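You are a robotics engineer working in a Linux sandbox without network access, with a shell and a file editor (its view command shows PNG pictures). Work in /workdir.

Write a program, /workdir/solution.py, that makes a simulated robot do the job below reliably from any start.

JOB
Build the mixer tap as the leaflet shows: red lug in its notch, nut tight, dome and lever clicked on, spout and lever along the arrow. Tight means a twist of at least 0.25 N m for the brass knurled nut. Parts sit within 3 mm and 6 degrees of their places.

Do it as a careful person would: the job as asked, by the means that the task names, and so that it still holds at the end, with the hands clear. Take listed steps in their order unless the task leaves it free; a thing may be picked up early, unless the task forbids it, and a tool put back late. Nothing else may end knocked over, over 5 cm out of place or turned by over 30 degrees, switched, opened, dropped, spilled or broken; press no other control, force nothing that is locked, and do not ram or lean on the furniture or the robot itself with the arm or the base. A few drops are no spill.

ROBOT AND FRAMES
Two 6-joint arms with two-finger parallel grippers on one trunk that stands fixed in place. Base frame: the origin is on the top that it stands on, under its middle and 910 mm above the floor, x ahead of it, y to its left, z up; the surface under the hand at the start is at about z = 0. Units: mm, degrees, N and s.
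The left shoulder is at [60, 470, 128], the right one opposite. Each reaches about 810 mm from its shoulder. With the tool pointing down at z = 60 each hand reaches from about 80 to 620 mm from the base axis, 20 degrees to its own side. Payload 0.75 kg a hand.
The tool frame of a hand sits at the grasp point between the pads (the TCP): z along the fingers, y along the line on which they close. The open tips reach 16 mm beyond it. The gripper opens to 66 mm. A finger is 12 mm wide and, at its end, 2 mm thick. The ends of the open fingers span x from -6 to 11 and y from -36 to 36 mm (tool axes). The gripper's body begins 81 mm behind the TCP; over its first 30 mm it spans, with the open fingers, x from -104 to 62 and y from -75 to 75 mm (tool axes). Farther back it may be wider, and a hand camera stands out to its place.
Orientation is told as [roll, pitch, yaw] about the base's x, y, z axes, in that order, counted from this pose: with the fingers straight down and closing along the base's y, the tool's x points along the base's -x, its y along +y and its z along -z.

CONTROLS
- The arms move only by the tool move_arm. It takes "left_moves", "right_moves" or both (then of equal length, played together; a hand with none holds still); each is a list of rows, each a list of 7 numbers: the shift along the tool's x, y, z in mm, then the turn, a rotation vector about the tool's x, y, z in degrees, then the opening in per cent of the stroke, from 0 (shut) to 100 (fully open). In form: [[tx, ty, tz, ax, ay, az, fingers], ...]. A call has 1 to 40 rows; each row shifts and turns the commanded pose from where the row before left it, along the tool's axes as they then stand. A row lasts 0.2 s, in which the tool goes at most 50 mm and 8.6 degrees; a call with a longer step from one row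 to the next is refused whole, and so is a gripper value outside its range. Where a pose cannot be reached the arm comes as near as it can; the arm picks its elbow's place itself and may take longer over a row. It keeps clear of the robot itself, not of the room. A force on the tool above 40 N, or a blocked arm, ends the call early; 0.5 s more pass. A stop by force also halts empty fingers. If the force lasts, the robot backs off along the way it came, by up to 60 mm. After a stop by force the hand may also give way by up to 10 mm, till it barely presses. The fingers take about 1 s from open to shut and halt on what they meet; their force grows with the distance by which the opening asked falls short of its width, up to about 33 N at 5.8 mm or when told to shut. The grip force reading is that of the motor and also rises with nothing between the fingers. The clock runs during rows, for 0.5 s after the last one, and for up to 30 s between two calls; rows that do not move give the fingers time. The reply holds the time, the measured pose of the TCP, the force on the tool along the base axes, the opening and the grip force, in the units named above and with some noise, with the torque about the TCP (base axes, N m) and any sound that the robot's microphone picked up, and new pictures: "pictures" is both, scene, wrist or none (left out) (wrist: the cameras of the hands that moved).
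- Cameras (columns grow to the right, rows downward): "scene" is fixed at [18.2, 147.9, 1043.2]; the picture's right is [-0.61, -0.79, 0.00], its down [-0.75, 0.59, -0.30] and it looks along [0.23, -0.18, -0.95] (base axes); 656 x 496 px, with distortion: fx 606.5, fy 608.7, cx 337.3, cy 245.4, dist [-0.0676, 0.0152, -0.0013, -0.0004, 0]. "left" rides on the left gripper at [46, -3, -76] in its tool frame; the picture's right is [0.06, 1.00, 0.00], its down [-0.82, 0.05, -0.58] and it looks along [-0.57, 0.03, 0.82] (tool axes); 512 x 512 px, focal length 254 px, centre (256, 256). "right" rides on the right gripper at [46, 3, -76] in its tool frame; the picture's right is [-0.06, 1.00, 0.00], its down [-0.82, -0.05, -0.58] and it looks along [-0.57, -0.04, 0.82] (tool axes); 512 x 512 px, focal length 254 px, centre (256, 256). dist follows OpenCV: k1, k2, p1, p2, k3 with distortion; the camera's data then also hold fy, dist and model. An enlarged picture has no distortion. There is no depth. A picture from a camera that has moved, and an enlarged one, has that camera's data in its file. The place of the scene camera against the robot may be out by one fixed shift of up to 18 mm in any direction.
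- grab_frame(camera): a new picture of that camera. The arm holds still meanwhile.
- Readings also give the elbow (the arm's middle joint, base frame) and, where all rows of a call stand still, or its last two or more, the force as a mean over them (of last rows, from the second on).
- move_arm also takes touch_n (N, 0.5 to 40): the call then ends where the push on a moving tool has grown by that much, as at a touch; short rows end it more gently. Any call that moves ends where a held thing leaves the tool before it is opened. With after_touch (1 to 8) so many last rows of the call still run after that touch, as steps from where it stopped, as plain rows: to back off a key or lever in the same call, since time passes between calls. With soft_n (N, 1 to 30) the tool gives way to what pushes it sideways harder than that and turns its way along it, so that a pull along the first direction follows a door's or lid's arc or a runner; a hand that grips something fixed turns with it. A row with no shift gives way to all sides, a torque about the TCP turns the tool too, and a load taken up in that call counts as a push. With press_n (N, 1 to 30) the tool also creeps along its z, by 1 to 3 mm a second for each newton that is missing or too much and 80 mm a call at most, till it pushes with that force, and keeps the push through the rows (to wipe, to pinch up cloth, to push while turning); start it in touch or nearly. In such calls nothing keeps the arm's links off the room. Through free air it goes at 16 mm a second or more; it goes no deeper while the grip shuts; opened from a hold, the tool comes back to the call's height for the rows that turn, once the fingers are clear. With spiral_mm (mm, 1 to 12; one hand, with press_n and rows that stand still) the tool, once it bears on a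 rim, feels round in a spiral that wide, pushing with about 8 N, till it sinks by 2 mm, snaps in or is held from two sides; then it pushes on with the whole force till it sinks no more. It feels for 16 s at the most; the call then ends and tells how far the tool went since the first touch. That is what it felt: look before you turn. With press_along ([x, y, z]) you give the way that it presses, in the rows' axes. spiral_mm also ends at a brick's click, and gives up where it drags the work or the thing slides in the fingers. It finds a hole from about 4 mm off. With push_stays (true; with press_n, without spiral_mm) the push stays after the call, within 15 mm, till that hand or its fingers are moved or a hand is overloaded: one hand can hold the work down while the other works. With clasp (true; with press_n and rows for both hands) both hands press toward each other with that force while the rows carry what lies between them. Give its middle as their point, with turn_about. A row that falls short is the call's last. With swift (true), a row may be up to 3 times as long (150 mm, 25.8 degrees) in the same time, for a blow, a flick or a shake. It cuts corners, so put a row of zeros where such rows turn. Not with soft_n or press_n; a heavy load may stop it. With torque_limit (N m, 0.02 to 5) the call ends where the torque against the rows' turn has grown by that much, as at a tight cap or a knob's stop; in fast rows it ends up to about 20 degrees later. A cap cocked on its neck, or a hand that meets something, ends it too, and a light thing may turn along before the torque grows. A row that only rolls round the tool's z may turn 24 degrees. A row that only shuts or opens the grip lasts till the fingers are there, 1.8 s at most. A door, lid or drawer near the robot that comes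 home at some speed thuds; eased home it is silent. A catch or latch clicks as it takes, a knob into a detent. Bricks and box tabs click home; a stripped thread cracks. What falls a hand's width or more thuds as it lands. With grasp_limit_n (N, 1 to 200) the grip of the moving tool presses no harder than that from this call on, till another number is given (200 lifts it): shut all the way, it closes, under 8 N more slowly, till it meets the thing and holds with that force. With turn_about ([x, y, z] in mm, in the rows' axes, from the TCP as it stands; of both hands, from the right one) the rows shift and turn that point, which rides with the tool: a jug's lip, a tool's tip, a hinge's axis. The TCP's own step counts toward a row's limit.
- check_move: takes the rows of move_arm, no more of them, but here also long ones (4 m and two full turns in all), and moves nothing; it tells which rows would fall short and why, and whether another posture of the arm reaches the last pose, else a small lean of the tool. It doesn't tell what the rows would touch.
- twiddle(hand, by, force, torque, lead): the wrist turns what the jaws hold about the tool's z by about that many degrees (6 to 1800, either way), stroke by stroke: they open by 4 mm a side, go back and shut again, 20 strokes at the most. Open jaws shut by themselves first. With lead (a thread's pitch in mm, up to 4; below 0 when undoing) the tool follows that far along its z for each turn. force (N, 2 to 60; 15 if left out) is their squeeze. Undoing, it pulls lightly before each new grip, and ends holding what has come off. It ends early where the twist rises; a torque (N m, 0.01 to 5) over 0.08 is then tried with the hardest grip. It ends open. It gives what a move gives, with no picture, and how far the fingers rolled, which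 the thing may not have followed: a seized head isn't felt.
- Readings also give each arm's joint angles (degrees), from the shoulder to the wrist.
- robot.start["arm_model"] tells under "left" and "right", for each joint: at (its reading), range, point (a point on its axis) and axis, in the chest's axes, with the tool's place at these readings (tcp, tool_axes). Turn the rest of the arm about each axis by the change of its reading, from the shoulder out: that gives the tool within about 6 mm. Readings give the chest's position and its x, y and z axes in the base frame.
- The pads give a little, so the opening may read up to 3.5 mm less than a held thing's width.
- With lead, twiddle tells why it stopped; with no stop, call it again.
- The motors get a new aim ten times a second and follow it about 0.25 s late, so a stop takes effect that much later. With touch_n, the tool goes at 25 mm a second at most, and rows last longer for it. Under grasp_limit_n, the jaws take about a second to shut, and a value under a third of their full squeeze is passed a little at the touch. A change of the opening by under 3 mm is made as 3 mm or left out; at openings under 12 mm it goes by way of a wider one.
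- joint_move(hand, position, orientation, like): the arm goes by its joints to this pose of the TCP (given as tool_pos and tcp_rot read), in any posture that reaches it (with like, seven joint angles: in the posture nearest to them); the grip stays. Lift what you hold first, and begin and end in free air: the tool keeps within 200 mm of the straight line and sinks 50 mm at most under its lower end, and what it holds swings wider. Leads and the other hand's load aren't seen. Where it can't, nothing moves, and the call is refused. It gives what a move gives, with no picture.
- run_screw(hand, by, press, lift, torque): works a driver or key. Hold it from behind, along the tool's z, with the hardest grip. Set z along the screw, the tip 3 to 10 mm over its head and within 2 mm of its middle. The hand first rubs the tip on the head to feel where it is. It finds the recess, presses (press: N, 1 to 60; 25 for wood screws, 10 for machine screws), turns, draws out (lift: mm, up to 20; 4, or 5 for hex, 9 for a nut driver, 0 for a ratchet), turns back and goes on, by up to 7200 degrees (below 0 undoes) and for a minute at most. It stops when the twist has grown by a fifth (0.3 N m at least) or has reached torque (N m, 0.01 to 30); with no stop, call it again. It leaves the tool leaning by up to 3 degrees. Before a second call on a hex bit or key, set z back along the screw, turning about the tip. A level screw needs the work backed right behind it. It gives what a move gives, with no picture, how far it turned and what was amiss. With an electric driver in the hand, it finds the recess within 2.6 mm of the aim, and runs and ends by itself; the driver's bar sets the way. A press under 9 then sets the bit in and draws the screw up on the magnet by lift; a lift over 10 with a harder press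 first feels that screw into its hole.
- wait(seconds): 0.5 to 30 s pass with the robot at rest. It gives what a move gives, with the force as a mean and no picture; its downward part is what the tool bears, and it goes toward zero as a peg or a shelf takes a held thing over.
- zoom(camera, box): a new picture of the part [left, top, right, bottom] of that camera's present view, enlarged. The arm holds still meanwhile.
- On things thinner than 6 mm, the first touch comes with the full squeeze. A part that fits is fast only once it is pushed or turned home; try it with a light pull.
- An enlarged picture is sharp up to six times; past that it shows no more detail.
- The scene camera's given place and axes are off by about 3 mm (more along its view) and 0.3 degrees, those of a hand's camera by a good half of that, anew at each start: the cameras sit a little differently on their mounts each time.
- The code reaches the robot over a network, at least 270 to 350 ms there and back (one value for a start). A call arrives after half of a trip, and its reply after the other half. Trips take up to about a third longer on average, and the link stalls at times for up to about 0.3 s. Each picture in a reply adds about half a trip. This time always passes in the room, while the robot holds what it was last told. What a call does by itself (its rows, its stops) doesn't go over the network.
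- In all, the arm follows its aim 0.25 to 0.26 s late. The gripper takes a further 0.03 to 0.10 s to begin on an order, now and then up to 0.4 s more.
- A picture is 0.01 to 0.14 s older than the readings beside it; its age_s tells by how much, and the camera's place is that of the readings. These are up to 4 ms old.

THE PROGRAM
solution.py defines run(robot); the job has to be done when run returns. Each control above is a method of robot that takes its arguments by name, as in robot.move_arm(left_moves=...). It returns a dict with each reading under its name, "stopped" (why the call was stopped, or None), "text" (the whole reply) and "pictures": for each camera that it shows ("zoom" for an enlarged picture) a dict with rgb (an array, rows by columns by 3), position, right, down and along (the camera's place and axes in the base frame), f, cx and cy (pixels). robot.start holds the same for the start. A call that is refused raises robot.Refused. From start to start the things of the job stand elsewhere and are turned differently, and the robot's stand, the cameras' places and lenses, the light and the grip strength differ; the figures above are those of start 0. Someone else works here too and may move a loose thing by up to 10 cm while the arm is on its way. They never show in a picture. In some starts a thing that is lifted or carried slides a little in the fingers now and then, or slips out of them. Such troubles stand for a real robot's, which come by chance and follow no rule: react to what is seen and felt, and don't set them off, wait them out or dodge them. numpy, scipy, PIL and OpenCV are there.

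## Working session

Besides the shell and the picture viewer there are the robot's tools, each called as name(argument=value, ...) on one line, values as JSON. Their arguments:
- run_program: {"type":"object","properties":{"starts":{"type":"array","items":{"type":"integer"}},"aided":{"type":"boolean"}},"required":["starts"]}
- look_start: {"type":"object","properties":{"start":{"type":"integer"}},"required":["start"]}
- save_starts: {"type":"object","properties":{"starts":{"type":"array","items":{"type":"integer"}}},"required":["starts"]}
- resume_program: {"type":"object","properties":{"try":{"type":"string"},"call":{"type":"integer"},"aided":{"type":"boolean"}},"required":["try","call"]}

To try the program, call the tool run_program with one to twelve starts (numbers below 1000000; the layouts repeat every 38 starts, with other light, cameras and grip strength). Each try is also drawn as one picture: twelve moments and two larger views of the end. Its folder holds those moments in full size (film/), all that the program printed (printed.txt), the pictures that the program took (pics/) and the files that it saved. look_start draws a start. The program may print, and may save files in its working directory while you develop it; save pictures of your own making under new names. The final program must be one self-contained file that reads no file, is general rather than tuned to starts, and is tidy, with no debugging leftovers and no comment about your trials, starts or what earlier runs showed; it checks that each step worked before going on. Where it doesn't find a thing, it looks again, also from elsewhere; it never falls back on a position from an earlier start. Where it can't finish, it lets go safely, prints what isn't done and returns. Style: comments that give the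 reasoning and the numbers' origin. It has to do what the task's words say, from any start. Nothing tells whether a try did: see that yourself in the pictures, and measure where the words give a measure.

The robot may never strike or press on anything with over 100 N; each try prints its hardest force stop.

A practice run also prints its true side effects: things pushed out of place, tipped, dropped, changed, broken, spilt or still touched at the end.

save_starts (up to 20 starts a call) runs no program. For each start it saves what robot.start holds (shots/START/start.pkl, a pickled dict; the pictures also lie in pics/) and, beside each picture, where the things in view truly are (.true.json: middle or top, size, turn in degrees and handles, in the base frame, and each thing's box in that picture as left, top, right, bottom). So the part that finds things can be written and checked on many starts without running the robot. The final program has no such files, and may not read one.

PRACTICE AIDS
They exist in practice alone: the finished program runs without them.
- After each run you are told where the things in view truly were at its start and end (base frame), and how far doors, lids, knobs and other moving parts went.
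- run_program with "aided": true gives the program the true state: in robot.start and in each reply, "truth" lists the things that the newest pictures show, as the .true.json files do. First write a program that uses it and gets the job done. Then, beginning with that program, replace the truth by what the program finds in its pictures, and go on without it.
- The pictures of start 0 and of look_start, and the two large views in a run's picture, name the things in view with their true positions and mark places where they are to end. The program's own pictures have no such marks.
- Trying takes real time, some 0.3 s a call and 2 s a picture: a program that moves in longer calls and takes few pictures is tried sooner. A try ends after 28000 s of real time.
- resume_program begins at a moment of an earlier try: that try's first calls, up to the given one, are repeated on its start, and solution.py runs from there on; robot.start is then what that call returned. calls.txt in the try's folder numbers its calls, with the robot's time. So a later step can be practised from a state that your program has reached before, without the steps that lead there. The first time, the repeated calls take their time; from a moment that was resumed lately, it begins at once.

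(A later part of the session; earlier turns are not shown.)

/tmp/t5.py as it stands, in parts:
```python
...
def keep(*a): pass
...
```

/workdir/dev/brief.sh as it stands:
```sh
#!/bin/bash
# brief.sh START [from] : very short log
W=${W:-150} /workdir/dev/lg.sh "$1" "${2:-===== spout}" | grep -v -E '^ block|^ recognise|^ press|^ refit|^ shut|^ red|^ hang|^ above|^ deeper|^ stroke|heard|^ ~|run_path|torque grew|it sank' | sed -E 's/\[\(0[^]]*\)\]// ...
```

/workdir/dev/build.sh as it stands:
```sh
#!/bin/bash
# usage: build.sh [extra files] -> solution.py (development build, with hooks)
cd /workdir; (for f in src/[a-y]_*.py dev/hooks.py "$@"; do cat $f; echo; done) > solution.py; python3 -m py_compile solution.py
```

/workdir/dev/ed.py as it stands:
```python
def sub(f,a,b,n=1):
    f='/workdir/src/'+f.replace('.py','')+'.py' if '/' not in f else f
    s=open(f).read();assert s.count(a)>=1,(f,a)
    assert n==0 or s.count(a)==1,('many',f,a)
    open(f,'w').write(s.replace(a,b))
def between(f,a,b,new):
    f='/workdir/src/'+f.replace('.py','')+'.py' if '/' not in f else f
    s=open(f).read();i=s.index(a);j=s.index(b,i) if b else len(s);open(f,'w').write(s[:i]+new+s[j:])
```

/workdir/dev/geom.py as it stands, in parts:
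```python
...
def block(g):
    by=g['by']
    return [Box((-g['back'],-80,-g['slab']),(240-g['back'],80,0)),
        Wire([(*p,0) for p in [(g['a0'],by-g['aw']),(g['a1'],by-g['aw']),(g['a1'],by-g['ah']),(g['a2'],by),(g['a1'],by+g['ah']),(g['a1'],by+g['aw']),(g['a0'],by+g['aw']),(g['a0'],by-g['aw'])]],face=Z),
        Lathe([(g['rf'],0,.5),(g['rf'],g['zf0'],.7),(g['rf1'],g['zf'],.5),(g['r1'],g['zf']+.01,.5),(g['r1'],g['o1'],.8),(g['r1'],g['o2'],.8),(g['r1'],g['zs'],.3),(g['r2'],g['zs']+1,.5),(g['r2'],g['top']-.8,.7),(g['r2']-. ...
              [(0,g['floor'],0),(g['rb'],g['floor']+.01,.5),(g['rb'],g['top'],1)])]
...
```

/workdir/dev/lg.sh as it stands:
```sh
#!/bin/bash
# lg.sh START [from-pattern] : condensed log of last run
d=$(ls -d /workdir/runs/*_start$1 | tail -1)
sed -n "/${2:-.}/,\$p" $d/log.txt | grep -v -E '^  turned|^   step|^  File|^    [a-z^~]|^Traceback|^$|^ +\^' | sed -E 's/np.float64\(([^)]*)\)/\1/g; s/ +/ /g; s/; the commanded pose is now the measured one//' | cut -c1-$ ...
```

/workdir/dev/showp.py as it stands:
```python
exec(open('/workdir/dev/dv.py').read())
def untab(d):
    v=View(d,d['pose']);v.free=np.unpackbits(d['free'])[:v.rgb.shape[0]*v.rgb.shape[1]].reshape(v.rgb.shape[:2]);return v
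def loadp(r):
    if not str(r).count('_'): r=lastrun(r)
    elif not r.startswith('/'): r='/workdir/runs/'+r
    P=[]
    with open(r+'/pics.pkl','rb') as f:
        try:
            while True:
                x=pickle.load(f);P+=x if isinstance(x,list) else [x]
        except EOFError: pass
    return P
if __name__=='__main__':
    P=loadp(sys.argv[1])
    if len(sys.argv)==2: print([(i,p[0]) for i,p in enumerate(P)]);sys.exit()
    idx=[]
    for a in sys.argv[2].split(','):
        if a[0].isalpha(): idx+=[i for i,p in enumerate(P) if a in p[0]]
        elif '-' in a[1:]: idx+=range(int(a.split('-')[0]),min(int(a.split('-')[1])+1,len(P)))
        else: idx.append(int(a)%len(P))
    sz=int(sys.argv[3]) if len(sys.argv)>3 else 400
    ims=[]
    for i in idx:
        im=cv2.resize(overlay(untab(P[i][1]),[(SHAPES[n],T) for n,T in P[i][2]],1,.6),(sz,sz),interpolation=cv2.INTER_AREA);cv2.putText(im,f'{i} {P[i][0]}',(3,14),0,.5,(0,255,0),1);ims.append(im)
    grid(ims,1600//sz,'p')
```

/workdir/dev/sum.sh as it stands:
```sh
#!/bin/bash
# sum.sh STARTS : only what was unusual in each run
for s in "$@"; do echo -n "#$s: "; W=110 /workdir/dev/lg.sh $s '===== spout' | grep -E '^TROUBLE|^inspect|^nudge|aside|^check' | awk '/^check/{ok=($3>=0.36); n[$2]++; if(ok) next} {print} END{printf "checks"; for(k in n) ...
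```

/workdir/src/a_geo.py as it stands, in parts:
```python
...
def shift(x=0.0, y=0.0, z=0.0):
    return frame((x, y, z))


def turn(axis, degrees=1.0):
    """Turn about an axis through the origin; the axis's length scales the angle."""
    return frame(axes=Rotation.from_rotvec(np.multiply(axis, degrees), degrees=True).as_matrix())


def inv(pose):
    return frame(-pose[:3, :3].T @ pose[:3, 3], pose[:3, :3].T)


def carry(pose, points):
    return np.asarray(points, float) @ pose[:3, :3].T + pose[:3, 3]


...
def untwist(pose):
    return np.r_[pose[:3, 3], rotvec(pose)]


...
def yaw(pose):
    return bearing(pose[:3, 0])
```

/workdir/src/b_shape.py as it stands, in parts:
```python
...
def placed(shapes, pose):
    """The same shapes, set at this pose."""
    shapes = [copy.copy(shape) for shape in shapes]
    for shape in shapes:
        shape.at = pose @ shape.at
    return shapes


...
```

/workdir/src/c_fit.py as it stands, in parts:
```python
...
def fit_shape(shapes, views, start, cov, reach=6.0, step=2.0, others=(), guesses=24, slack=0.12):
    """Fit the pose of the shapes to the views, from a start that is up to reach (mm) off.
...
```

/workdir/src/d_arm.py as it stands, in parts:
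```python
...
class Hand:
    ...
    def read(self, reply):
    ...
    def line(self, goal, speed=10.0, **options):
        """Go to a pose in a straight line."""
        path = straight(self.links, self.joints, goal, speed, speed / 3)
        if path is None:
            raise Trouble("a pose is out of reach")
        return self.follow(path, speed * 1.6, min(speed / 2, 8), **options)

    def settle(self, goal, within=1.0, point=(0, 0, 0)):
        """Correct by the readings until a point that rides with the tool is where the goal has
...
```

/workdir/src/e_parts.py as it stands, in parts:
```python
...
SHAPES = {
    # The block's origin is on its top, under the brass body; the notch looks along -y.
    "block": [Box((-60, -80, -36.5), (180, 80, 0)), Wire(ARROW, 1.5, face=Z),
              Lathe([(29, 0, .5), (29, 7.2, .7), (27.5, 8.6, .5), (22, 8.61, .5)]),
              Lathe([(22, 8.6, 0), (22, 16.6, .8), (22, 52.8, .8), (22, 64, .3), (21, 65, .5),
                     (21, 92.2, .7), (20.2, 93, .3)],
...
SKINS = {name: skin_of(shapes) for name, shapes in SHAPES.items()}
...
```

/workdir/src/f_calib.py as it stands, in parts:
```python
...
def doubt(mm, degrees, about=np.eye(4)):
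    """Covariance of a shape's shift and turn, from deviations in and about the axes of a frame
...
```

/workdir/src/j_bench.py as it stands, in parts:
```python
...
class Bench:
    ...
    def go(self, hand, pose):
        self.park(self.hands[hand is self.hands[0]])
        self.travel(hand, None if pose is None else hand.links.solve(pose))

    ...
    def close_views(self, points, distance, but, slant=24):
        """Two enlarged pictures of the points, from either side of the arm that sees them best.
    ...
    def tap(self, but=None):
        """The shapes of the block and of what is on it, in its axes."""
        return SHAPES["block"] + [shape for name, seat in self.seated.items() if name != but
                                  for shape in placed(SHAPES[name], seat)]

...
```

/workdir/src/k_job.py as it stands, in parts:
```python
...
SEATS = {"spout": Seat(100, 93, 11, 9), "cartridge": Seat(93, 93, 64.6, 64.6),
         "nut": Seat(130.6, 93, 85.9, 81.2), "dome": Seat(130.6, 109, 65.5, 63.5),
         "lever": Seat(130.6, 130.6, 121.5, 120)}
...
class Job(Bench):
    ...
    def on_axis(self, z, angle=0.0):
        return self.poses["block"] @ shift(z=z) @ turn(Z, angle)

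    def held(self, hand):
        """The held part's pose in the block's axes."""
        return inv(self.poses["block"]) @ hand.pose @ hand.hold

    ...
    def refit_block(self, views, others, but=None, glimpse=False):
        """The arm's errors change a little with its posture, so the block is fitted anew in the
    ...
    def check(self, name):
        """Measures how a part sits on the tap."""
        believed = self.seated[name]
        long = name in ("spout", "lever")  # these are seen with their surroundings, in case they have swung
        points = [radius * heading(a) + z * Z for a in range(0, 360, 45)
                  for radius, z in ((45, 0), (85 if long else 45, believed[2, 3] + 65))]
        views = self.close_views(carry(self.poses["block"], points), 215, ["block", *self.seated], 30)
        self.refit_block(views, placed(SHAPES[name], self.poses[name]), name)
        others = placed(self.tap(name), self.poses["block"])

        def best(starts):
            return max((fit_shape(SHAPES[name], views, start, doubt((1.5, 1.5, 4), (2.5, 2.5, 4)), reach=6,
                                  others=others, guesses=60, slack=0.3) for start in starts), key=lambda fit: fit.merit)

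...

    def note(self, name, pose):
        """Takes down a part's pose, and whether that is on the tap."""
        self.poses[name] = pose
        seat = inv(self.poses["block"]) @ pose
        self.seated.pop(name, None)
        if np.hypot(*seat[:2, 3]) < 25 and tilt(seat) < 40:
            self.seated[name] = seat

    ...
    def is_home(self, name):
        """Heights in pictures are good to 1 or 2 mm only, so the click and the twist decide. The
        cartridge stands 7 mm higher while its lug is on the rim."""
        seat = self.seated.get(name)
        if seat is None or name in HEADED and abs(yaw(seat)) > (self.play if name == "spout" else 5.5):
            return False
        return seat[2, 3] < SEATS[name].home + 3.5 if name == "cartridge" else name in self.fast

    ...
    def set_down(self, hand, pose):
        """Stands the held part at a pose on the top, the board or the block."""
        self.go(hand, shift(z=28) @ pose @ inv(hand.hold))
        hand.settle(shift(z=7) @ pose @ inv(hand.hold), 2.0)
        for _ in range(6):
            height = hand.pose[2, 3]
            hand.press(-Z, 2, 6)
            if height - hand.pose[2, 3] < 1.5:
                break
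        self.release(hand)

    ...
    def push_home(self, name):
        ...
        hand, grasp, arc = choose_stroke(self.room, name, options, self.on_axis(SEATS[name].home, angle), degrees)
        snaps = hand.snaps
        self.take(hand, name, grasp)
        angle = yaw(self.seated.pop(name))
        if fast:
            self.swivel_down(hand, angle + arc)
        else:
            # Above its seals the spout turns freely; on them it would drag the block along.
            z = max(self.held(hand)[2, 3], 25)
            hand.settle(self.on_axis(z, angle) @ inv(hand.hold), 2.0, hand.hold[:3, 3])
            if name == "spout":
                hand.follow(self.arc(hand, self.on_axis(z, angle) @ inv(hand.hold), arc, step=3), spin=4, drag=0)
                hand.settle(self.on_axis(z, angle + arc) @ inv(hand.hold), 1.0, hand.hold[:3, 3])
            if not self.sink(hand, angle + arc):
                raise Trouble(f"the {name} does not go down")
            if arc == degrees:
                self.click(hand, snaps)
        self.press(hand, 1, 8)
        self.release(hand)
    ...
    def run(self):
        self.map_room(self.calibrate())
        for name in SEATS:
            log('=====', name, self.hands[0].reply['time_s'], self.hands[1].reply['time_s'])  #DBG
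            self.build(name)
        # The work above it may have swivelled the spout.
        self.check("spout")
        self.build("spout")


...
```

```bash
cd /workdir; cat > dev/final1.py <<'E'
exec(open('/workdir/dev/showp.py').read().split("if __name__")[0])
def log(*a): pass
runs=sorted(glob.glob('/workdir/runs/02[6-9]_start*')+glob.glob('/workdir/runs/03*_start*'))[int(sys.argv[1])::2]
for r in runs:
    try: P=loadp(r)
    except Exception as e: continue
    L=[i for i,p in enumerate(P) if p[0]=='check lever']
    if not L: continue
    S=[i for i,p in enumerate(P) if p[0]=='check spout' and i>L[-1]][:2]
    if len(S)<2: continue
    items=P[S[0]-1][2]; views=[untab(P[i][1]) for i in S]
    B=dict(items)['block']; others=[s for n,T in items for s in placed(SHAPES[n],T)]
    t=time.time()
    fits=[fit_shape(SHAPES['spout'],views,B@shift(z=9)@turn(Z,a),doubt(1,(0.7,0.7,1.5)),reach=3,others=others,slack=0.3) for a in range(-21,22,3)]
    ys=[yaw(inv(B)@f.pose) for f in fits]
    k=max(range(len(fits)),key=lambda k:fits[k].merit)
    far=max((f.merit for f,y in zip(fits,ys) if abs(y)>4),default=0)
    near=max((f.merit for f,y in zip(fits,ys) if abs(y)<=4),default=0)
    print(r[-11:],'best %.1f near %.2f far %.2f'%(ys[k],near,far),'score %.2f'%fits[k].score,fits[k].parts,'%.1fs'%(time.time()-t),flush=True)
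E
(python3 dev/final1.py 0 > /tmp/f0.txt & python3 dev/final1.py 1 > /tmp/f1.txt; wait); sort /tmp/f0.txt /tmp/f1.txt
```

```text
026_start46 best -0.6 near 0.21 far 0.20 score 0.46 [(0.47, 263), (0.56, 227), (0.23, 119)] 1.0s
026_start47 best -0.7 near 0.22 far 0.16 score 0.38 [(0.37, 320), (0.4, 200)] 1.0s
026_start49 best -0.2 near 0.25 far 0.15 score 0.48 [(0.42, 287), (0.56, 175), (0.62, 36)] 1.0s
026_start51 best 0.6 near 0.22 far 0.13 score 0.38 [(0.37, 316), (0.45, 184), (0.25, 70)] 1.1s
026_start53 best 0.1 near 0.22 far 0.17 score 0.39 [(0.38, 334), (0.45, 165), (0.33, 86)] 1.0s
027_start53 best -0.4 near 0.23 far 0.17 score 0.41 [(0.37, 327), (0.45, 166), (0.48, 78)] 1.0s
027_start54 best -2.4 near 0.22 far 0.15 score 0.44 [(0.36, 274), (0.54, 206)] 0.9s
027_start55 best -0.2 near 0.25 far 0.18 score 0.43 [(0.44, 321), (0.47, 156), (0.26, 75)] 1.0s
027_start56 best -0.5 near 0.26 far 0.18 score 0.49 [(0.49, 317), (0.57, 220), (0.34, 119)] 1.0s
028_start52 best -2.0 near 0.27 far 0.16 score 0.58 [(0.59, 193), (0.56, 161)] 0.9s
028_start59 best -4.1 near 0.18 far 0.23 score 0.46 [(0.42, 278), (0.52, 150)] 1.0s
028_start60 best -0.1 near 0.27 far 0.19 score 0.52 [(0.44, 350), (0.72, 132)] 0.9s
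028_start61 best -0.5 near 0.27 far 0.17 score 0.50 [(0.46, 293), (0.55, 230)] 0.9s
028_start62 best -0.6 near 0.19 far 0.17 score 0.36 [(0.35, 346), (0.37, 135)] 0.9s
030_start64 best 0.6 near 0.23 far 0.14 score 0.40 [(0.42, 271), (0.49, 195), (0.11, 71)] 1.0s
030_start65 best 0.9 near 0.22 far 0.14 score 0.49 [(0.38, 253), (0.67, 159)] 0.9s
030_start66 best -0.3 near 0.24 far 0.16 score 0.43 [(0.31, 341), (0.67, 253), (0.28, 121)] 1.0s
030_start67 best -0.2 near 0.16 far 0.12 score 0.32 [(0.23, 286), (0.4, 230), (0.49, 43)] 0.9s
030_start68 best 0.3 near 0.26 far 0.15 score 0.43 [(0.42, 340), (0.56, 156), (0.16, 74)] 1.0s
030_start69 best -3.2 near 0.24 far 0.18 score 0.41 [(0.43, 315), (0.48, 157), (0.19, 75)] 0.9s
031_start58 best -0.4 near 0.23 far 0.16 score 0.54 [(0.44, 207), (0.68, 134)] 0.9s
031_start72 best -0.7 near 0.24 far 0.18 score 0.44 [(0.37, 301), (0.53, 243)] 1.0s
031_start73 best 0.9 near 0.27 far 0.16 score 0.54 [(0.46, 245), (0.64, 206)] 1.0s
031_start75 best -0.5 near 0.27 far 0.17 score 0.47 [(0.44, 326), (0.5, 211), (0.53, 38)] 1.0s
032_start76 best 1.7 near 0.24 far 0.16 score 0.48 [(0.46, 298), (0.51, 150), (0.88, 2)] 0.9s
032_start77 best 1.7 near 0.21 far 0.19 score 0.42 [(0.47, 331), (0.45, 237), (0.24, 120)] 1.0s
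032_start78 best 1.5 near 0.27 far 0.17 score 0.50 [(0.42, 224), (0.58, 240), (0.42, 64)] 1.0s
032_start79 best -1.1 near 0.27 far 0.17 score 0.44 [(0.42, 285), (0.51, 256), (0.25, 54)] 1.0s
032_start80 best -0.1 near 0.24 far 0.17 score 0.45 [(0.41, 294), (0.49, 206)] 0.9s
032_start81 best -2.5 near 0.22 far 0.12 score 0.41 [(0.37, 313), (0.46, 190)] 1.0s
033_start82 best 1.4 near 0.23 far 0.19 score 0.41 [(0.42, 356), (0.46, 258), (0.26, 96)] 0.9s
033_start83 best 0.7 near 0.26 far 0.16 score 0.45 [(0.43, 267), (0.5, 206), (0.41, 92)] 1.0s
033_start84 best 7.8 near 0.20 far 0.20 score 0.37 [(0.43, 339), (0.28, 216), (0.36, 34)] 1.0s
033_start85 best -1.8 near 0.23 far 0.16 score 0.41 [(0.39, 318), (0.45, 214)] 0.9s
033_start86 best 1.6 near 0.24 far 0.16 score 0.49 [(0.51, 241), (0.47, 165)] 0.9s
033_start87 best -0.8 near 0.20 far 0.13 score 0.41 [(0.33, 250), (0.5, 174), (0.55, 41)] 1.0s
```

```bash
cd /workdir; python3 - <<'E'
exec(open('/workdir/dev/ed.py').read())
sub('k_job','''        """Measures how a part sits on the tap."""
        believed = self.seated[name]
''','''        """Measures how a part sits on the tap."""
        if name == "spout" and "nut" in self.fast:
            return self.check_heading()
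        believed = self.seated[name]
''')
sub('k_job','''    def note(self, name, pose):''','''    def check_heading(self):
        """Under the nut the spout can only swivel. The highlights on so much chrome can deceive,
        so it counts as off the arrow only if three looks from different sides all say so."""
        for _ in range(3):
            views = self.close_views(carry(self.poses["spout"], SKINS["spout"]), 270, ["spout"])
            self.refit_block(views, placed(SHAPES["spout"], self.poses["spout"]), "spout")
            others = placed(self.tap("spout"), self.poses["block"])
            fit = max((fit_shape(SHAPES["spout"], views, self.on_axis(SEATS["spout"].home, angle), doubt(1, (0.7, 0.7, 1.5)),
                                 reach=4, others=others, slack=0.3) for angle in range(0, 360, 3)), key=lambda fit: fit.merit)
            log('check heading', fit.score, fit.parts, untwist(inv(self.poses["block"]) @ fit.pose)); [keep('check spout', view, [('spout', fit.pose)]) for view in views]  #DBG
            self.note("spout", self.on_axis(SEATS["spout"].home, yaw(inv(self.poses["block"]) @ fit.pose)))
            if self.is_home("spout"):
                break
            self.troubles += 1

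    def note(self, name, pose):''')
sub('k_job','''        # The work above it may have swivelled the spout.
        self.check("spout")
''','''        # The work above it may have swivelled the spout. Of the 6 degrees allowed, 1.5 are the look's doubt.
        self.play = max(self.play, 4.5)
        self.check("spout")
''')
E
grep -n "def look" -A28 src/d_arm.py
```

```text
229:    def look(self, points=None, border=6.0):
230-        """A picture; with points, an enlarged one that holds them and a border (mm) round them."""
231-        if points is None:
232-            return self.view(self.robot.grab_frame(camera=self.name)["pictures"][self.name])
233-        local = carry(inv(self.pose @ self.mount), points)
234-        local = np.vstack([local + border * way for way in (X, -X, Y, -Y, Z, -Z)])
235-        pixels = np.clip(256 + 254 * local[:, :2] / np.maximum(local[:, 2:], 20), 0, 512)
236-        half = int(np.clip(np.ptp(pixels, axis=0).max() / 2, 48, 256))
237-        u, v = np.clip((pixels.min(0) + pixels.max(0)) / 2, half, 512 - half).astype(int).tolist()
238-        box = [u - half, v - half, u + half, v + half]
239-        return self.view(self.robot.zoom(camera=self.name, box=box)["pictures"]["zoom"])
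240-
241-    def view(self, picture):
242-        stated = View(picture).pose
243-        offset, axes = self.stated_error
244-        self._refine(frame(stated[:3, 3] + offset, axes @ stated[:3, :3]) @ inv(self.nominal))
245-        view = View(picture, self.pose @ self.mount)
246-        view.hand, view.q = self, self.q
247-        for side in (1, -1):
248-            # Each finger's outline, 2 mm generous, continued out of the picture.
249-            outline = [(x, side * (self.gap / 2 + y), z) for x, y, z in (
250-                (10, -2, 18), (21, 26, -37), (31, 26, -45), (31, 150, -45), (-60, 150, -70),
251-                (-60, 8, -70), (-28, 6, -55), (-3, -2, 17))]
252-            cv2.fillPoly(view.free, [view.project(carry(self.pose, outline)).astype(np.int32)], 0)
253-        return view
254-
255-
256-def straight(links, q, goal, speed, spin):
257-    """Joint angles along the straight line from the posture q to a pose, or None."""
```

```bash
cd /workdir; python3 - <<'E'
exec(open('/workdir/dev/ed.py').read())
sub('k_job','''            z = max(self.held(hand)[2, 3], 25)
            hand.settle(self.on_axis(z, angle) @ inv(hand.hold), 2.0, hand.hold[:3, 3])
''','''            z = max(self.held(hand)[2, 3], 25 if abs(arc) > 2 else 0)
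            hand.settle(self.on_axis(z, angle) @ inv(hand.hold), 2.0, hand.hold[:3, 3])
''')
E
dev/build.sh; W=150 dev/brief.sh 87 '===== cartridge' | sed -n '1,/===== nut/p'; W=150 dev/lg.sh 87 '===== cartridge' | sed -n '1,/===== nut/p' | grep -E '^ (press|above|!!)' | cut -c1-130
```

```text
===== cartridge 225.8 352.5
choose cartridge 10.97 ('left', 35.2, 'lean', 32, 'way', 3.7)
check cartridge 0.48  [ -0.55 -0.55 71.36 -2.7 1.89 -59.44]
choose cartridge 0.04 ('right', 35.2, 'lean', 0, 'way', 0)
check cartridge 0.45  [-0.39 0.18 64.07 0.22 0.39 0.86]
===== nut 431.4 486.9
 above [ -0.38 0.47 96.27 0.04 0.1 -59.93] t=411.4 gap=33.1 F=[ 0.3 -6.9 1.4] T=[0.13 0.02 0.02]
 press 5 {} [ -0.3 -0.79 72.77 -1.09 0.24 -59.85] t=415.7 gap=33.1 F=[ 0. -4.4 2.1] T=[0.14 0.2 0.07]
 press 1 {} [ -0.29 -0.87 72.77 -1.18 0.2 -59.84] t=418.2 gap=33.1 F=[-0.5 -1.5 3.2] T=[ 0.15 0.15 -0.04]
 above [ 0.32 -0.47 95.57 -0.1 -0.02 -0.26] t=465.6 gap=33.1 F=[-0.6 -0.4 1.7] T=[-0.11 0.05 -0.04]
 press 5 {} [-0.29 -0.15 67.99 -0.04 -0.29 0.16] t=470.4 gap=33.1 F=[-0.1 -1.2 4.2] T=[-0.06 0.06 0.03]
 press 5 {} [-0.29 -0.15 67.99 -0.04 -0.29 0.16] t=472.3 gap=33.1 F=[-0.1 -2.2 5.8] T=[0.02 0. 0. ]
 press 1 {} [-0.53 -0.33 68. -0.13 -0.23 0.25] t=474.8 gap=33.1 F=[-0.6 -2.7 2.3] T=[0. 0. 0.]
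```

run_program(starts=[88,89,90,91,92,93])

```text
start 88: the program ran to its end; ended at 843 s after 326 calls; force stops 6, the hardest at 51 N; side effects: none; picture: runs/034_start88/film.png
truly, at the start (base frame, mm): tap body block middle [201.0, 4.0, 84.0], turned -92.0 degrees; tap cartridge middle [58.0, 135.0, 16.0], turned -100.0 degrees; swivel spout middle [285.0, -242.0, 30.0], turned -13.0 degrees; brass knurled nut middle [279.0, 269.0, 23.0], turned 134.0 degrees; chrome dome cover middle [280.0, 171.0, 36.0], turned 179.0 degrees; tap lever middle [352.0, 294.0, 28.0], turned 87.0 degrees; tap leaflet middle [555.0, 12.0, 133.0], turned -83.0 degrees; tap parts board middle [241.0, 2.0, 40.0], turned -92.0 degrees
truly, at the end (base frame, mm): tap body block middle [203.0, 1.0, 84.0], turned -93.0 degrees; tap cartridge middle [205.0, 60.0, 164.0], turned -93.0 degrees; swivel spout middle [200.0, -25.0, 133.0], turned -94.0 degrees; brass knurled nut middle [206.0, 61.0, 161.0], turned 52.0 degrees; chrome dome cover middle [206.0, 61.0, 157.0], turned 142.0 degrees; tap lever middle [204.0, 22.0, 205.0], turned -93.0 degrees
The tap is built.

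start 89: the program ran to its end; ended at 856 s after 322 calls; force stops 0; side effects: none; picture: runs/034_start89/film.png
truly, at the start (base frame, mm): tap body block middle [297.0, 7.0, 84.0], turned -18.0 degrees; tap cartridge middle [281.0, 172.0, 42.0], turned 44.0 degrees; swivel spout middle [289.0, -200.0, 67.0], turned -2.0 degrees; brass knurled nut middle [297.0, 290.0, 23.0], turned -3.0 degrees; chrome dome cover middle [163.0, 291.0, 36.0], turned 82.0 degrees; tap lever middle [437.0, 307.0, 28.0], turned -64.0 degrees; tap parts board middle [291.0, 0.0, 40.0], turned -92.0 degrees; tap leaflet middle [589.0, -48.0, 133.0], turned -93.0 degrees
truly, at the end (base frame, mm): tap body block middle [298.0, 7.0, 84.0], turned -18.0 degrees; swivel spout middle [323.0, -1.0, 133.0], turned -17.0 degrees; chrome dome cover middle [241.0, 25.0, 157.0], turned 79.0 degrees; tap lever middle [277.0, 13.0, 205.0], turned -18.0 degrees
The tap is built.

start 90: the program ran to its end; ended at 1030 s after 371 calls; force stops 0; side effects: none; picture: runs/034_start90/film.png
truly, at the start (base frame, mm): tap body block middle [290.0, 28.0, 84.0], turned -180.0 degrees; tap cartridge middle [174.0, 222.0, 42.0], turned -89.0 degrees; swivel spout middle [325.0, -190.0, 30.0], turned 119.0 degrees; brass knurled nut middle [335.0, 261.0, 23.0], turned -65.0 degrees; chrome dome cover middle [153.0, 359.0, 32.0], turned -68.0 degrees; tap lever middle [451.0, 281.0, 28.0], turned -16.0 degrees; tap parts board middle [293.0, 12.0, 40.0], turned -91.0 degrees; tap leaflet middle [590.0, -26.0, 133.0], turned -94.0 degrees
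truly, at the end (base frame, mm): tap body block middle [293.0, 26.0, 84.0], turned 180.0 degrees; tap cartridge middle [354.0, 27.0, 164.0], turned 179.0 degrees; swivel spout middle [268.0, 26.0, 133.0], turned 180.0 degrees; brass knurled nut middle [353.0, 26.0, 161.0], turned 83.0 degrees; chrome dome cover middle [353.0, 26.0, 157.0], turned 53.0 degrees; tap lever middle [315.0, 25.0, 205.0], turned -180.0 degrees
The tap is built.

start 91: the program ran to its end; ended at 861 s after 317 calls; force stops 0; side effects: none; picture: runs/034_start91/film.png
truly, at the start (base frame, mm): tap body block middle [248.0, -47.0, 84.0], turned -94.0 degrees; tap cartridge middle [163.0, 149.0, 42.0], turned -100.0 degrees; swivel spout middle [248.0, -325.0, 27.0], turned -103.0 degrees; brass knurled nut middle [288.0, 210.0, 23.0], turned 16.0 degrees; chrome dome cover middle [139.0, 230.0, 33.0], turned 15.0 degrees; tap lever middle [323.0, 306.0, 13.0], turned -11.0 degrees; tap parts board middle [288.0, -49.0, 40.0], turned -94.0 degrees; tap leaflet middle [606.0, 4.0, 133.0], turned -87.0 degrees
truly, at the end (base frame, mm): tap body block middle [249.0, -50.0, 84.0], turned -94.0 degrees; tap cartridge middle [252.0, 10.0, 164.0], turned -93.0 degrees; swivel spout middle [247.0, -75.0, 133.0], turned -94.0 degrees; brass knurled nut middle [253.0, 10.0, 161.0], turned 162.0 degrees; chrome dome cover middle [253.0, 10.0, 157.0], turned 57.0 degrees; tap lever middle [251.0, -28.0, 205.0], turned -94.0 degrees
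The tap is built.

start 92: the program ran to its end; ended at 882 s after 325 calls; force stops 0; side effects: none; picture: runs/034_start92/film.png
truly, at the start (base frame, mm): tap body block middle [198.0, 45.0, 84.0], turned 173.0 degrees; tap cartridge middle [258.0, -106.0, 42.0], turned -14.0 degrees; swivel spout middle [273.0, -266.0, 25.0], turned 96.0 degrees; brass knurled nut middle [170.0, 261.0, 23.0], turned 16.0 degrees; chrome dome cover middle [242.0, 205.0, 36.0], turned -88.0 degrees; tap lever middle [336.0, 307.0, 28.0], turned -120.0 degrees; tap parts board middle [245.0, 10.0, 40.0], turned -88.0 degrees; tap leaflet middle [564.0, 26.0, 133.0], turned -95.0 degrees
truly, at the end (base frame, mm): tap body block middle [201.0, 42.0, 84.0], turned 172.0 degrees; swivel spout middle [175.0, 44.0, 133.0], turned 173.0 degrees; brass knurled nut middle [260.0, 34.0, 161.0], turned -57.0 degrees; chrome dome cover middle [260.0, 34.0, 157.0], turned -92.0 degrees; tap lever middle [222.0, 39.0, 205.0], turned 172.0 degrees
The tap is built.

start 93: the program ran to its end; ended at 838 s after 306 calls; force stops 0; side effects: none; picture: runs/034_start93/film.png
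truly, at the start (base frame, mm): tap body block middle [244.0, -17.0, 84.0], turned -90.0 degrees; tap cartridge middle [148.0, 270.0, 42.0], turned -156.0 degrees; swivel spout middle [177.0, -191.0, 29.0], turned 178.0 degrees; brass knurled nut middle [255.0, 282.0, 23.0], turned -89.0 degrees; chrome dome cover middle [315.0, 163.0, 36.0], turned -60.0 degrees; tap lever middle [376.0, 284.0, 28.0], turned 19.0 degrees; tap parts board middle [284.0, -17.0, 40.0], turned -90.0 degrees; tap leaflet middle [563.0, -12.0, 133.0], turned -90.0 degrees
truly, at the end (base frame, mm): tap body block middle [245.0, -27.0, 84.0], turned -90.0 degrees; tap cartridge middle [244.0, 33.0, 164.0], turned -91.0 degrees; swivel spout middle [244.0, -53.0, 133.0], turned -91.0 degrees; brass knurled nut middle [246.0, 33.0, 161.0], turned -49.0 degrees; chrome dome cover middle [246.0, 33.0, 157.0], turned -78.0 degrees; tap lever middle [245.0, -5.0, 205.0], turned -92.0 degrees
The tap is built.
```

```bash
cd /workdir; dev/sum.sh 88 89 90 91 92 93; for s in 88 89 90 91 92 93; do W=170 dev/lg.sh $s '===== lever' | grep 'check heading'; done; W=200 dev/lg.sh 88 | grep -B4 -A3 'passed its limit' | cut -c1-190 | head -70
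```

```text
#88: T:Missingdome|T:left hand: the force on the tool passed its limit at 47 N the readings ar|T:left hand: the force on the tool passed its limit at 47 N the readings ar|T:left hand: the force on the tool passed its limit at 44 N the readings ar|T:left hand: the force on the tool passed its limit at 49 N the readings ar|T:left hand: the force on the tool passed its limit at 47 N the readings ar|T:left hand: the force on the tool passed its limit at 51 N the readings ar|T:left hand: SLIP|I dome 0.73 0.73 631 [282 173 38.] t1 y-90|checks hea:1 nut:2 car:1 spo:2 lev:1 dom:1|
#89: T:left hand: SLIP|I lever 0.28 0.3 767 [393 330 10.] t165 y175|I lever 0.61 0.63 1018 [451 301 24.] t1 y-54|checks hea:1 nut:2 car:1 spo:1 lev:1 dom:1|
#90: T:right hand: SLIP|I spout 0.39 0.52 1125 [ 319 -197 30.] t90 y120|T:right hand: SLIP|I spout 0.43 0.58 1235 [ 319 -201 30.] t91 y122|checks hea:1 nut:2 car:1 spo:2 lev:1 dom:1|
#91: checks hea:1 nut:2 car:1 spo:2 lev:1 dom:1|
#92: checks hea:1 nut:2 car:1 spo:2 lev:1 dom:1|
#93: checks hea:1 nut:2 car:1 spo:2 lev:1 dom:1|
check heading 0.48 [(0.53, 42), (0.52, 430), (0.4, 230)] [-0.91 0.54 9.43 0.21 -0.58 -1.71]
check heading 0.48 [(0.31, 186), (0.58, 359), (0.45, 287)] [ 0.13 1.29 8.34 0.33 -0.11 0.21]
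check heading 0.46 [(0.43, 322), (0.43, 342), (0.54, 206)] [ 0.25 0.11 8.76 0.28 -0.04 0.16]
check heading 0.51 [(0.27, 58), (0.59, 412), (0.43, 234)] [-0.12 0.31 7.84 -0.36 -0.71 -1.22]
check heading 0.4 [(0.38, 297), (0.52, 372), (0.29, 321)] [ 0.06 -1.17 9.88 0.19 -0.78 0.07]
check heading 0.45 [(0.34, 163), (0.5, 427), (0.42, 201)] [ 0.53 -0.01 9.9 0.46 0.17 -0.36]
 shut dome t=657.5 gap=53.5 F=[ 0.3 -0.2 4.4] T=[ 0.05 0.24 -0.03]
 refit dome 0.12 293 0 [-0.15 0.82 1.2 1.85 0.23 -0. ]
<run_path>.Missing: dome
TROUBLE Missing('dome')
 !! t=667.2 gap=49.5 F=[-0.5 -0.3 3.9] T=[-0.04 0.13 -0.05] stopped in row 6 (left hand): the force on the tool passed its limit at 47 N (the readings are from after the stop) []
 ~~~~~~~~~~~^^^^^^^^^^^^^^^^^^^^^^^^^^^^^^^^^^^^^^^^^^^^^^^^^
<run_path>.Trouble: stopped in row 6 (left hand): the force on the tool passed its limit at 47 N (the readings are from after the stop)
TROUBLE Trouble('stopped in row 6 (left hand): the force on the tool passed its limit at 47 N (the readings are from after the stop)')
 !! t=673.3 gap=49.5 F=[-0.9 1.1 3.2] T=[-0.09 0.05 -0.01] stopped in row 6 (left hand): the force on the tool passed its limit at 47 N (the readings are from after the stop) []
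 ~~~~~~~~~~~^^^^^^^^^^^^^^^^^^^^^^^^^^^^^^^^^^^^^^^^^^^^^^^^^
<run_path>.Trouble: stopped in row 6 (left hand): the force on the tool passed its limit at 47 N (the readings are from after the stop)
TROUBLE Trouble('stopped in row 6 (left hand): the force on the tool passed its limit at 47 N (the readings are from after the stop)')
 !! t=679.5 gap=49.5 F=[-0.6 -0.5 3.5] T=[-0.04 0.11 -0.03] stopped in row 6 (left hand): the force on the tool passed its limit at 44 N (the readings are from after the stop) []
 ~~~~~~~~~~~^^^^^^^^^^^^^^^^^^^^^^^^^^^^^^^^^^^^^^^^^^^^^^^^^
<run_path>.Trouble: stopped in row 6 (left hand): the force on the tool passed its limit at 44 N (the readings are from after the stop)
TROUBLE Trouble('stopped in row 6 (left hand): the force on the tool passed its limit at 44 N (the readings are from after the stop)')
 !! t=685.6 gap=49.5 F=[-0.5 0.6 3.4] T=[-0.05 0.09 0. ] stopped in row 6 (left hand): the force on the tool passed its limit at 49 N (the readings are from after the stop) []
 ~~~~~~~~~~~^^^^^^^^^^^^^^^^^^^^^^^^^^^^^^^^^^^^^^^^^^^^^^^^^
<run_path>.Trouble: stopped in row 6 (left hand): the force on the tool passed its limit at 49 N (the readings are from after the stop)
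TROUBLE Trouble('stopped in row 6 (left hand): the force on the tool passed its limit at 49 N (the readings are from after the stop)')
 !! t=691.5 gap=49.5 F=[-1.3 0.9 3.4] T=[-0.01 0.06 -0.05] stopped in row 6 (left hand): the force on the tool passed its limit at 47 N (the readings are from after the stop) []
 ~~~~~~~~~~~^^^^^^^^^^^^^^^^^^^^^^^^^^^^^^^^^^^^^^^^^^^^^^^^^
<run_path>.Trouble: stopped in row 6 (left hand): the force on the tool passed its limit at 47 N (the readings are from after the stop)
TROUBLE Trouble('stopped in row 6 (left hand): the force on the tool passed its limit at 47 N (the readings are from after the stop)')
 !! t=697.4 gap=49.5 F=[-1.9 0.8 1. ] T=[-0.07 0. -0.01] stopped in row 6 (left hand): the force on the tool passed its limit at 51 N (the readings are from after the stop) []
 ~~~~~~~~~~~^^^^^^^^^^^^^^^^^^^^^^^^^^^^^^^^^^^^^^^^^^^^^^^^^
<run_path>.Trouble: stopped in row 6 (left hand): the force on the tool passed its limit at 51 N (the readings are from after the stop)
TROUBLE Trouble('stopped in row 6 (left hand): the force on the tool passed its limit at 51 N (the readings are from after the stop)')
 !! t=698.7 gap=27.0 F=[-0.1 -0.5 -2.8] T=[-0.04 -0.07 0.01] stopped in row 4 (left hand): the held thing left the tool []
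 ~~~~~~~~~~~^^^^^^^^^^^^^^^^^^^^^^^^^^^^^^^^^^^^^^^^^^^^^^^^^
<run_path>.Trouble: stopped in row 4 (left hand): the held thing left the tool
```

```bash
cd /workdir; sed -n 75,228p src/d_arm.py; sed -n 256,280p src/d_arm.py; W=170 dev/lg.sh 88 '===== dome' | head -8
```

```text
        n = int(max(np.linalg.norm(way[:3]) / speed, np.linalg.norm(way[3:]) / spin)) + 1
        steps += [np.r_[carry(turn(way[3:], -k / n), way[:3]), way[3:]] / n for k in range(n)]
    return steps


def finger_edges(gap):
    """Outline of the fingers as the hand's camera sees it, in the tool's axes. The corners were
    triangulated from pictures at several openings."""
    wires = []
    for side in (1, -1):
        back, nose, tip, heel, root = [(x, side * (gap / 2 + y), z) for x, y, z in (
            (19.5, 25.9, -39), (8.25, 1.9, 16), (8.25, 0, 15.9), (-1.5, 0, 15.8), (-27.5, 7.9, -55))]
        wires += [Wire([back, nose]), Wire([tip, heel], 2.0), Wire([heel, root])]
    return wires


class Trouble(Exception):
    """A step has gone wrong; it may be tried again."""


class Missing(Trouble):
    """The thing of this name is not where it should be."""


class Lost(Exception):
    """The job cannot go on."""


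class Hand:
    """One arm with its gripper and camera. All poses are true ones: the joints' zero errors and
    the camera's seat, once measured, are applied to the readings and taken off the commands."""

    # A joint stays behind its command, by friction. These degrees are a good half of what small
    # moves show: the rest creeps away, and too much would make the corrections overshoot.
    DRAG = np.array([0.08, 0.38, 0.22, 0.05, 0.08, 0.05])

    def __init__(self, robot, name):
        self.robot, self.name = robot, name
        self.side = 1 if name == "left" else -1
        self.links = Linkage(robot.start["arm_model"][name], robot.start["chest position"][2] * Z)
        self.park = self.links.solve(shift(300, 470 * self.side, 300) @ DOWN)
        self.zero = np.zeros(6)
        self.lag = np.zeros(6)
        self.opening = STROKE
        self.load = None  # name of the part in the fingers
        self.hold = None  # its pose in the tool's axes
        self.grasp = None  # how it was taken
        self.snaps = 0  # how many were heard so far
        self.barred = []  # poses that this arm has failed to get to
        self.read(robot.start)
        # The camera's place as the task gives it. A picture's stated pose is this one, carried by
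        # the readings, plus a fixed error; so a picture also tells the readings of its moment.
        self.nominal = frame_zx((46.46, -2.78 * self.side, -76.1),
                                (-0.574, 0.0343 * self.side, 0.8181), (0.0597 * self.side, 0.9982, 0))
        self.mount = self.nominal
        stated = View(robot.start["pictures"][name]).pose
        carried = self.links.tool(self.q) @ self.nominal
        self.stated_error = carried[:3, 3] - stated[:3, 3], carried[:3, :3] @ stated[:3, :3].T

    def read(self, reply):
        self.reply = reply
        self.gap = reply[self.name + "_finger_gap"]
        self.force = np.array(reply.get(self.name + "_mean force", reply[self.name + "_force"]))
        self.torque = np.array(reply[self.name + "_wrist_torque"])
        self.snaps += bool(re.search("heard:.*(snap|click)", reply["text"]))
        axes = Rotation.from_euler("xyz", reply[self.name + "_tcp_rot"], degrees=True).as_matrix()
        self.q = np.array(reply[self.name + "_joint angles"])[Linkage.MOVING]
        self._refine(frame(reply[self.name + "_tool_pos"], axes) @ DOWN)

    def _refine(self, pose):
        """The pose is read more finely than the joints (0.1 degree is 0.7 mm at arm's length)."""
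        q = self.links.solve(pose, self.q)
        if q is not None and np.abs(q - self.q).max() < 2:
            self.q = q

    @property
    def joints(self):
        return self.q + self.zero

    @property
    def pose(self):
        return self.links.tool(self.joints)

    def move(self, steps, **options):
        """Rows of shifts and turns, at the present opening. Gives the reason of a stop, or None."""
        rows = np.column_stack([steps, np.full(len(steps), 100 * self.opening / STROKE)])
        for part in np.array_split(rows, (len(rows) + 39) // 40):
            self.read(self.robot.move_arm(**{self.name + "_moves": part.tolist()}, **options))
            heard(self)  #DBG
            if self.reply["stopped"]:
                self.lag = np.zeros(6)
                return self.reply["stopped"]
        return None

    def follow(self, path, speed=35.0, spin=8.0, drag=DRAG, **options):
        """Go through these joint angles, speed mm and spin degrees a row at most. Each joint is
        told to go on by its drag. Gives True where a limit among the options ended the move."""
        here, lag, aims = self.q, self.lag, [self.q + self.lag]
        for q in path:
            way = q - self.zero - here
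            lag = np.where(np.abs(way) > 0.07, np.sign(way) * drag, lag)
            here = q - self.zero
            aims.append(here + lag)
        steps = steps_along([self.links.tool(q) for q in aims], speed, spin)
        stopped = self.move(steps + [np.zeros(6)], **options)
        if stopped and not (options and "grew" in stopped):
            raise Trouble(stopped)
        if not stopped:
            self.lag = np.clip(aims[-1] - self.q, -self.DRAG, self.DRAG)
        goal = self.links.tool(path[-1])
        if "out of reach" in self.reply["text"] and np.linalg.norm(untwist(inv(goal) @ self.pose)) > 6:
            self.barred.append(goal)
            raise Trouble("the robot keeps its arm from going there")
        return bool(stopped)

    def line(self, goal, speed=10.0, **options):
        """Go to a pose in a straight line."""
        path = straight(self.links, self.joints, goal, speed, speed / 3)
        if path is None:
            raise Trouble("a pose is out of reach")
        return self.follow(path, speed * 1.6, min(speed / 2, 8), **options)

    def settle(self, goal, within=1.0, point=(0, 0, 0)):
        """Correct by the readings until a point that rides with the tool is where the goal has
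        it. Height counts a third. The joints move in steps of up to 1 mm, so it may take tries.
        A force beyond the joints' friction means that something is in the way."""
        for _ in range(8):
            miss = np.r_[(carry(self.pose, point) - carry(goal, point)) * [1, 1, 0.33],
                         0.7 * rotvec(inv(goal) @ self.pose)]
            if np.linalg.norm(miss) < within or np.linalg.norm(self.force) > 20:
                break
            self.line(goal, 6.0)

    def rise(self, mm):
        """Straight up. A hand that has been pressing starts late, so the readings are checked."""
        goal = shift(z=mm) @ self.pose
        self.line(goal, 8)
        self.settle(goal, 2.5)

    def press(self, way, newtons, rows, turned=0.0, about=None, **options):
        """Push along a direction of the base frame, turning by so many degrees about that
        direction through a point, or through the TCP."""
        along = self.links.tool(self.q)[:3, :3].T @ way
        if about is not None:
            options["turn_about"] = carry(inv(self.pose), about).tolist()
        self.move([np.r_[0, 0, 0, along * turned / rows]] * rows, press_n=float(newtons),
                  press_along=along.tolist(), **options)
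        self.lag = np.zeros(6)

    def grip(self, opening):
        self.opening = opening
        if self.move(np.zeros((3, 6))):
            self.move(np.zeros((3, 6)))  # a stop by force halts the fingers, and takes the load off

def straight(links, q, goal, speed, spin):
    """Joint angles along the straight line from the posture q to a pose, or None."""
    start = links.tool(q)
    way = untwist(inv(start) @ goal)
    n = int(max(np.linalg.norm(way[:3]) / speed, np.linalg.norm(way[3:]) / spin)) + 1
    path = [q]
    for k in range(1, n + 1):
        path.append(links.solve(start @ twist(way * k / n), path[-1]))
        if links.margin(path[-1]) < 0:
            return None
    return path[1:]


def swing(links, q, goal, speed=28.0, spin=7.0):
    """Joint angles of an even move of all joints, in steps that fit into one row each."""
    poses = [links.tool(q + (goal - q) * k / 8) for k in range(9)]
    steps = np.array([untwist(inv(a) @ b) for a, b in zip(poses, poses[1:])])
    n = int(8.5 * max(np.linalg.norm(steps[:, :3], axis=1).max() / speed,
                      np.linalg.norm(steps[:, 3:], axis=1).max() / spin)) + 1
    return [q + (goal - q) * k / n for k in range(1, n + 1)]


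===== dome 646.5 278.6
choose dome 0.01 ('left', 55.2, 'lean', 0, 'way', 0)
 refit dome 0.72 317 0 [ 1.63 -0.04 -0.7 -0.07 -0.2 -0. ]
 shut dome t=657.5 gap=53.5 F=[ 0.3 -0.2 4.4] T=[ 0.05 0.24 -0.03]
 refit dome 0.12 293 0 [-0.15 0.82 1.2 1.85 0.23 -0. ]
<run_path>.Missing: dome
TROUBLE Missing('dome')
 !! t=667.2 gap=49.5 F=[-0.5 -0.3 3.9] T=[-0.04 0.13 -0.05] stopped in row 6 (left hand): the force on the tool passed its limit at 47 N (the readings are from after the 
```

```bash
cd /workdir; python3 - <<'E'
exec(open('/workdir/dev/ed.py').read())
sub('k_job','''        """Stands the held part at a pose on the top, the board or the block."""
        self.go(hand, shift(z=28) @ pose @ inv(hand.hold))
        hand.settle(shift(z=7) @ pose @ inv(hand.hold), 2.0)
''','''        """Stands the held part at a pose on the top, the board or the block. It may have slid
        down in the fingers, so the way down ends at a touch."""
        self.go(hand, shift(z=28) @ pose @ inv(hand.hold))
        if not hand.line(shift(z=7) @ pose @ inv(hand.hold), 4, touch_n=10):
            hand.settle(shift(z=7) @ pose @ inv(hand.hold), 2.0)
''')
E
dev/build.sh
```

```text
(no output)
```

run_program(starts=[94,95,96,97,98,99])

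```text
start 94: the program ran to its end; ended at 1282 s after 467 calls; force stops 0; side effects: none; picture: runs/035_start94/film.png
truly, at the start (base frame, mm): tap body block middle [208.0, -57.0, 84.0], turned -139.0 degrees; tap cartridge middle [143.0, 357.0, 33.0], turned 178.0 degrees; swivel spout middle [260.0, -262.0, 30.0], turned 88.0 degrees; brass knurled nut middle [265.0, 335.0, 20.0], turned 74.0 degrees; chrome dome cover middle [296.0, 171.0, 36.0], turned -97.0 degrees; tap lever middle [427.0, 308.0, 15.0], turned -28.0 degrees; tap parts board middle [266.0, -22.0, 40.0], turned -97.0 degrees; tap leaflet middle [599.0, -57.0, 133.0], turned -92.0 degrees
truly, at the end (base frame, mm): tap body block middle [210.0, -57.0, 84.0], turned -139.0 degrees; swivel spout middle [187.0, -68.0, 133.0], turned -144.0 degrees; chrome dome cover middle [256.0, -18.0, 157.0], turned -102.0 degrees; tap lever middle [228.0, -43.0, 205.0], turned -139.0 degrees
The tap is built.

start 95: the program ran to its end; ended at 851 s after 291 calls; force stops 0; side effects: none; picture: runs/035_start95/film.png
truly, at the start (base frame, mm): tap body block middle [209.0, 8.0, 84.0], turned 99.0 degrees; tap cartridge middle [167.0, 293.0, 42.0], turned -89.0 degrees; swivel spout middle [301.0, -172.0, 67.0], turned 1.0 degrees; brass knurled nut middle [206.0, 375.0, 21.0], turned 10.0 degrees; chrome dome cover middle [210.0, 206.0, 36.0], turned -9.0 degrees; tap lever middle [440.0, 337.0, 28.0], turned -32.0 degrees; tap parts board middle [293.0, 28.0, 40.0], turned -89.0 degrees; tap leaflet middle [592.0, -66.0, 133.0], turned -80.0 degrees
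truly, at the end (base frame, mm): tap body block middle [212.0, 7.0, 84.0], turned 99.0 degrees; tap cartridge middle [223.0, -52.0, 164.0], turned 100.0 degrees; swivel spout middle [206.0, 32.0, 133.0], turned 100.0 degrees; brass knurled nut middle [222.0, -52.0, 161.0], turned -173.0 degrees; chrome dome cover middle [222.0, -52.0, 157.0], turned -18.0 degrees; tap lever middle [216.0, -14.0, 205.0], turned 98.0 degrees
The tap is built.

start 96: the program ran to its end; ended at 921 s after 332 calls; force stops 0; side effects: none; picture: runs/035_start96/film.png
truly, at the start (base frame, mm): tap body block middle [244.0, -78.0, 84.0], turned -25.0 degrees; tap cartridge middle [142.0, 128.0, 42.0], turned 135.0 degrees; swivel spout middle [290.0, -338.0, 25.0], turned -50.0 degrees; brass knurled nut middle [274.0, 362.0, 14.0], turned 69.0 degrees; chrome dome cover middle [280.0, 152.0, 36.0], turned -92.0 degrees; tap lever middle [391.0, 364.0, 19.0], turned 173.0 degrees; tap leaflet middle [584.0, -124.0, 133.0], turned -84.0 degrees; tap parts board middle [268.0, -43.0, 40.0], turned -92.0 degrees
truly, at the end (base frame, mm): tap body block middle [244.0, -75.0, 84.0], turned -26.0 degrees; swivel spout middle [266.0, -87.0, 133.0], turned -27.0 degrees; brass knurled nut middle [190.0, -49.0, 161.0], turned -149.0 degrees; chrome dome cover middle [190.0, -49.0, 157.0], turned -79.0 degrees; tap lever middle [224.0, -65.0, 205.0], turned -26.0 degrees
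The tap is built.

start 97: the program ran to its end; ended at 847 s after 293 calls; force stops 0; side effects: none; picture: runs/035_start97/film.png
truly, at the start (base frame, mm): tap body block middle [246.0, -13.0, 84.0], turned -89.0 degrees; tap cartridge middle [188.0, 145.0, 42.0], turned -91.0 degrees; swivel spout middle [326.0, -229.0, 30.0], turned 89.0 degrees; brass knurled nut middle [220.0, 347.0, 19.0], turned 98.0 degrees; chrome dome cover middle [142.0, 261.0, 36.0], turned -180.0 degrees; tap lever middle [384.0, 366.0, 12.0], turned 127.0 degrees; tap parts board middle [286.0, -13.0, 40.0], turned -89.0 degrees; tap leaflet middle [594.0, -21.0, 133.0], turned -81.0 degrees
truly, at the end (base frame, mm): tap body block middle [249.0, -18.0, 84.0], turned -90.0 degrees; tap cartridge middle [248.0, 42.0, 164.0], turned -91.0 degrees; swivel spout middle [247.0, -44.0, 133.0], turned -91.0 degrees; brass knurled nut middle [249.0, 42.0, 161.0], turned 84.0 degrees; chrome dome cover middle [249.0, 42.0, 157.0], turned -165.0 degrees; tap lever middle [248.0, 4.0, 205.0], turned -92.0 degrees
The tap is built.

start 98: the program ran to its end; ended at 954 s after 335 calls; force stops 0; side effects: none; picture: runs/035_start98/film.png
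truly, at the start (base frame, mm): tap body block middle [190.0, 35.0, 84.0], turned 8.0 degrees; tap cartridge middle [84.0, 210.0, 18.0], turned 84.0 degrees; swivel spout middle [209.0, -270.0, 25.0], turned 101.0 degrees; brass knurled nut middle [356.0, 352.0, 19.0], turned 0.0 degrees; chrome dome cover middle [289.0, 195.0, 36.0], turned -98.0 degrees; tap lever middle [228.0, 328.0, 28.0], turned 48.0 degrees; tap parts board middle [256.0, 3.0, 40.0], turned -98.0 degrees; tap leaflet middle [609.0, 24.0, 133.0], turned -102.0 degrees
truly, at the end (base frame, mm): tap body block middle [185.0, 36.0, 84.0], turned 6.0 degrees; tap cartridge middle [125.0, 29.0, 164.0], turned 5.0 degrees; swivel spout middle [210.0, 38.0, 133.0], turned 5.0 degrees; brass knurled nut middle [125.0, 30.0, 161.0], turned -175.0 degrees; chrome dome cover middle [125.0, 30.0, 157.0], turned -62.0 degrees; tap lever middle [163.0, 33.0, 205.0], turned 4.0 degrees
The tap is built.

start 99: the program ran to its end; ended at 947 s after 357 calls; force stops 0; side effects: none; picture: runs/035_start99/film.png
truly, at the start (base frame, mm): tap body block middle [292.0, -2.0, 84.0], turned -176.0 degrees; tap cartridge middle [167.0, 163.0, 42.0], turned -90.0 degrees; swivel spout middle [296.0, -246.0, 30.0], turned 74.0 degrees; brass knurled nut middle [288.0, 287.0, 23.0], turned 59.0 degrees; chrome dome cover middle [251.0, 153.0, 36.0], turned 126.0 degrees; tap lever middle [393.0, 213.0, 28.0], turned -93.0 degrees; tap parts board middle [308.0, 2.0, 40.0], turned -90.0 degrees; tap leaflet middle [596.0, 54.0, 133.0], turned -96.0 degrees
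truly, at the end (base frame, mm): tap body block middle [292.0, -18.0, 84.0], turned 177.0 degrees; tap cartridge middle [353.0, -20.0, 164.0], turned 176.0 degrees; swivel spout middle [267.0, -17.0, 133.0], turned 177.0 degrees; brass knurled nut middle [352.0, -22.0, 161.0], turned -8.0 degrees; chrome dome cover middle [352.0, -22.0, 157.0], turned 99.0 degrees; tap lever middle [315.0, -19.0, 205.0], turned 176.0 degrees
The tap is built.
```

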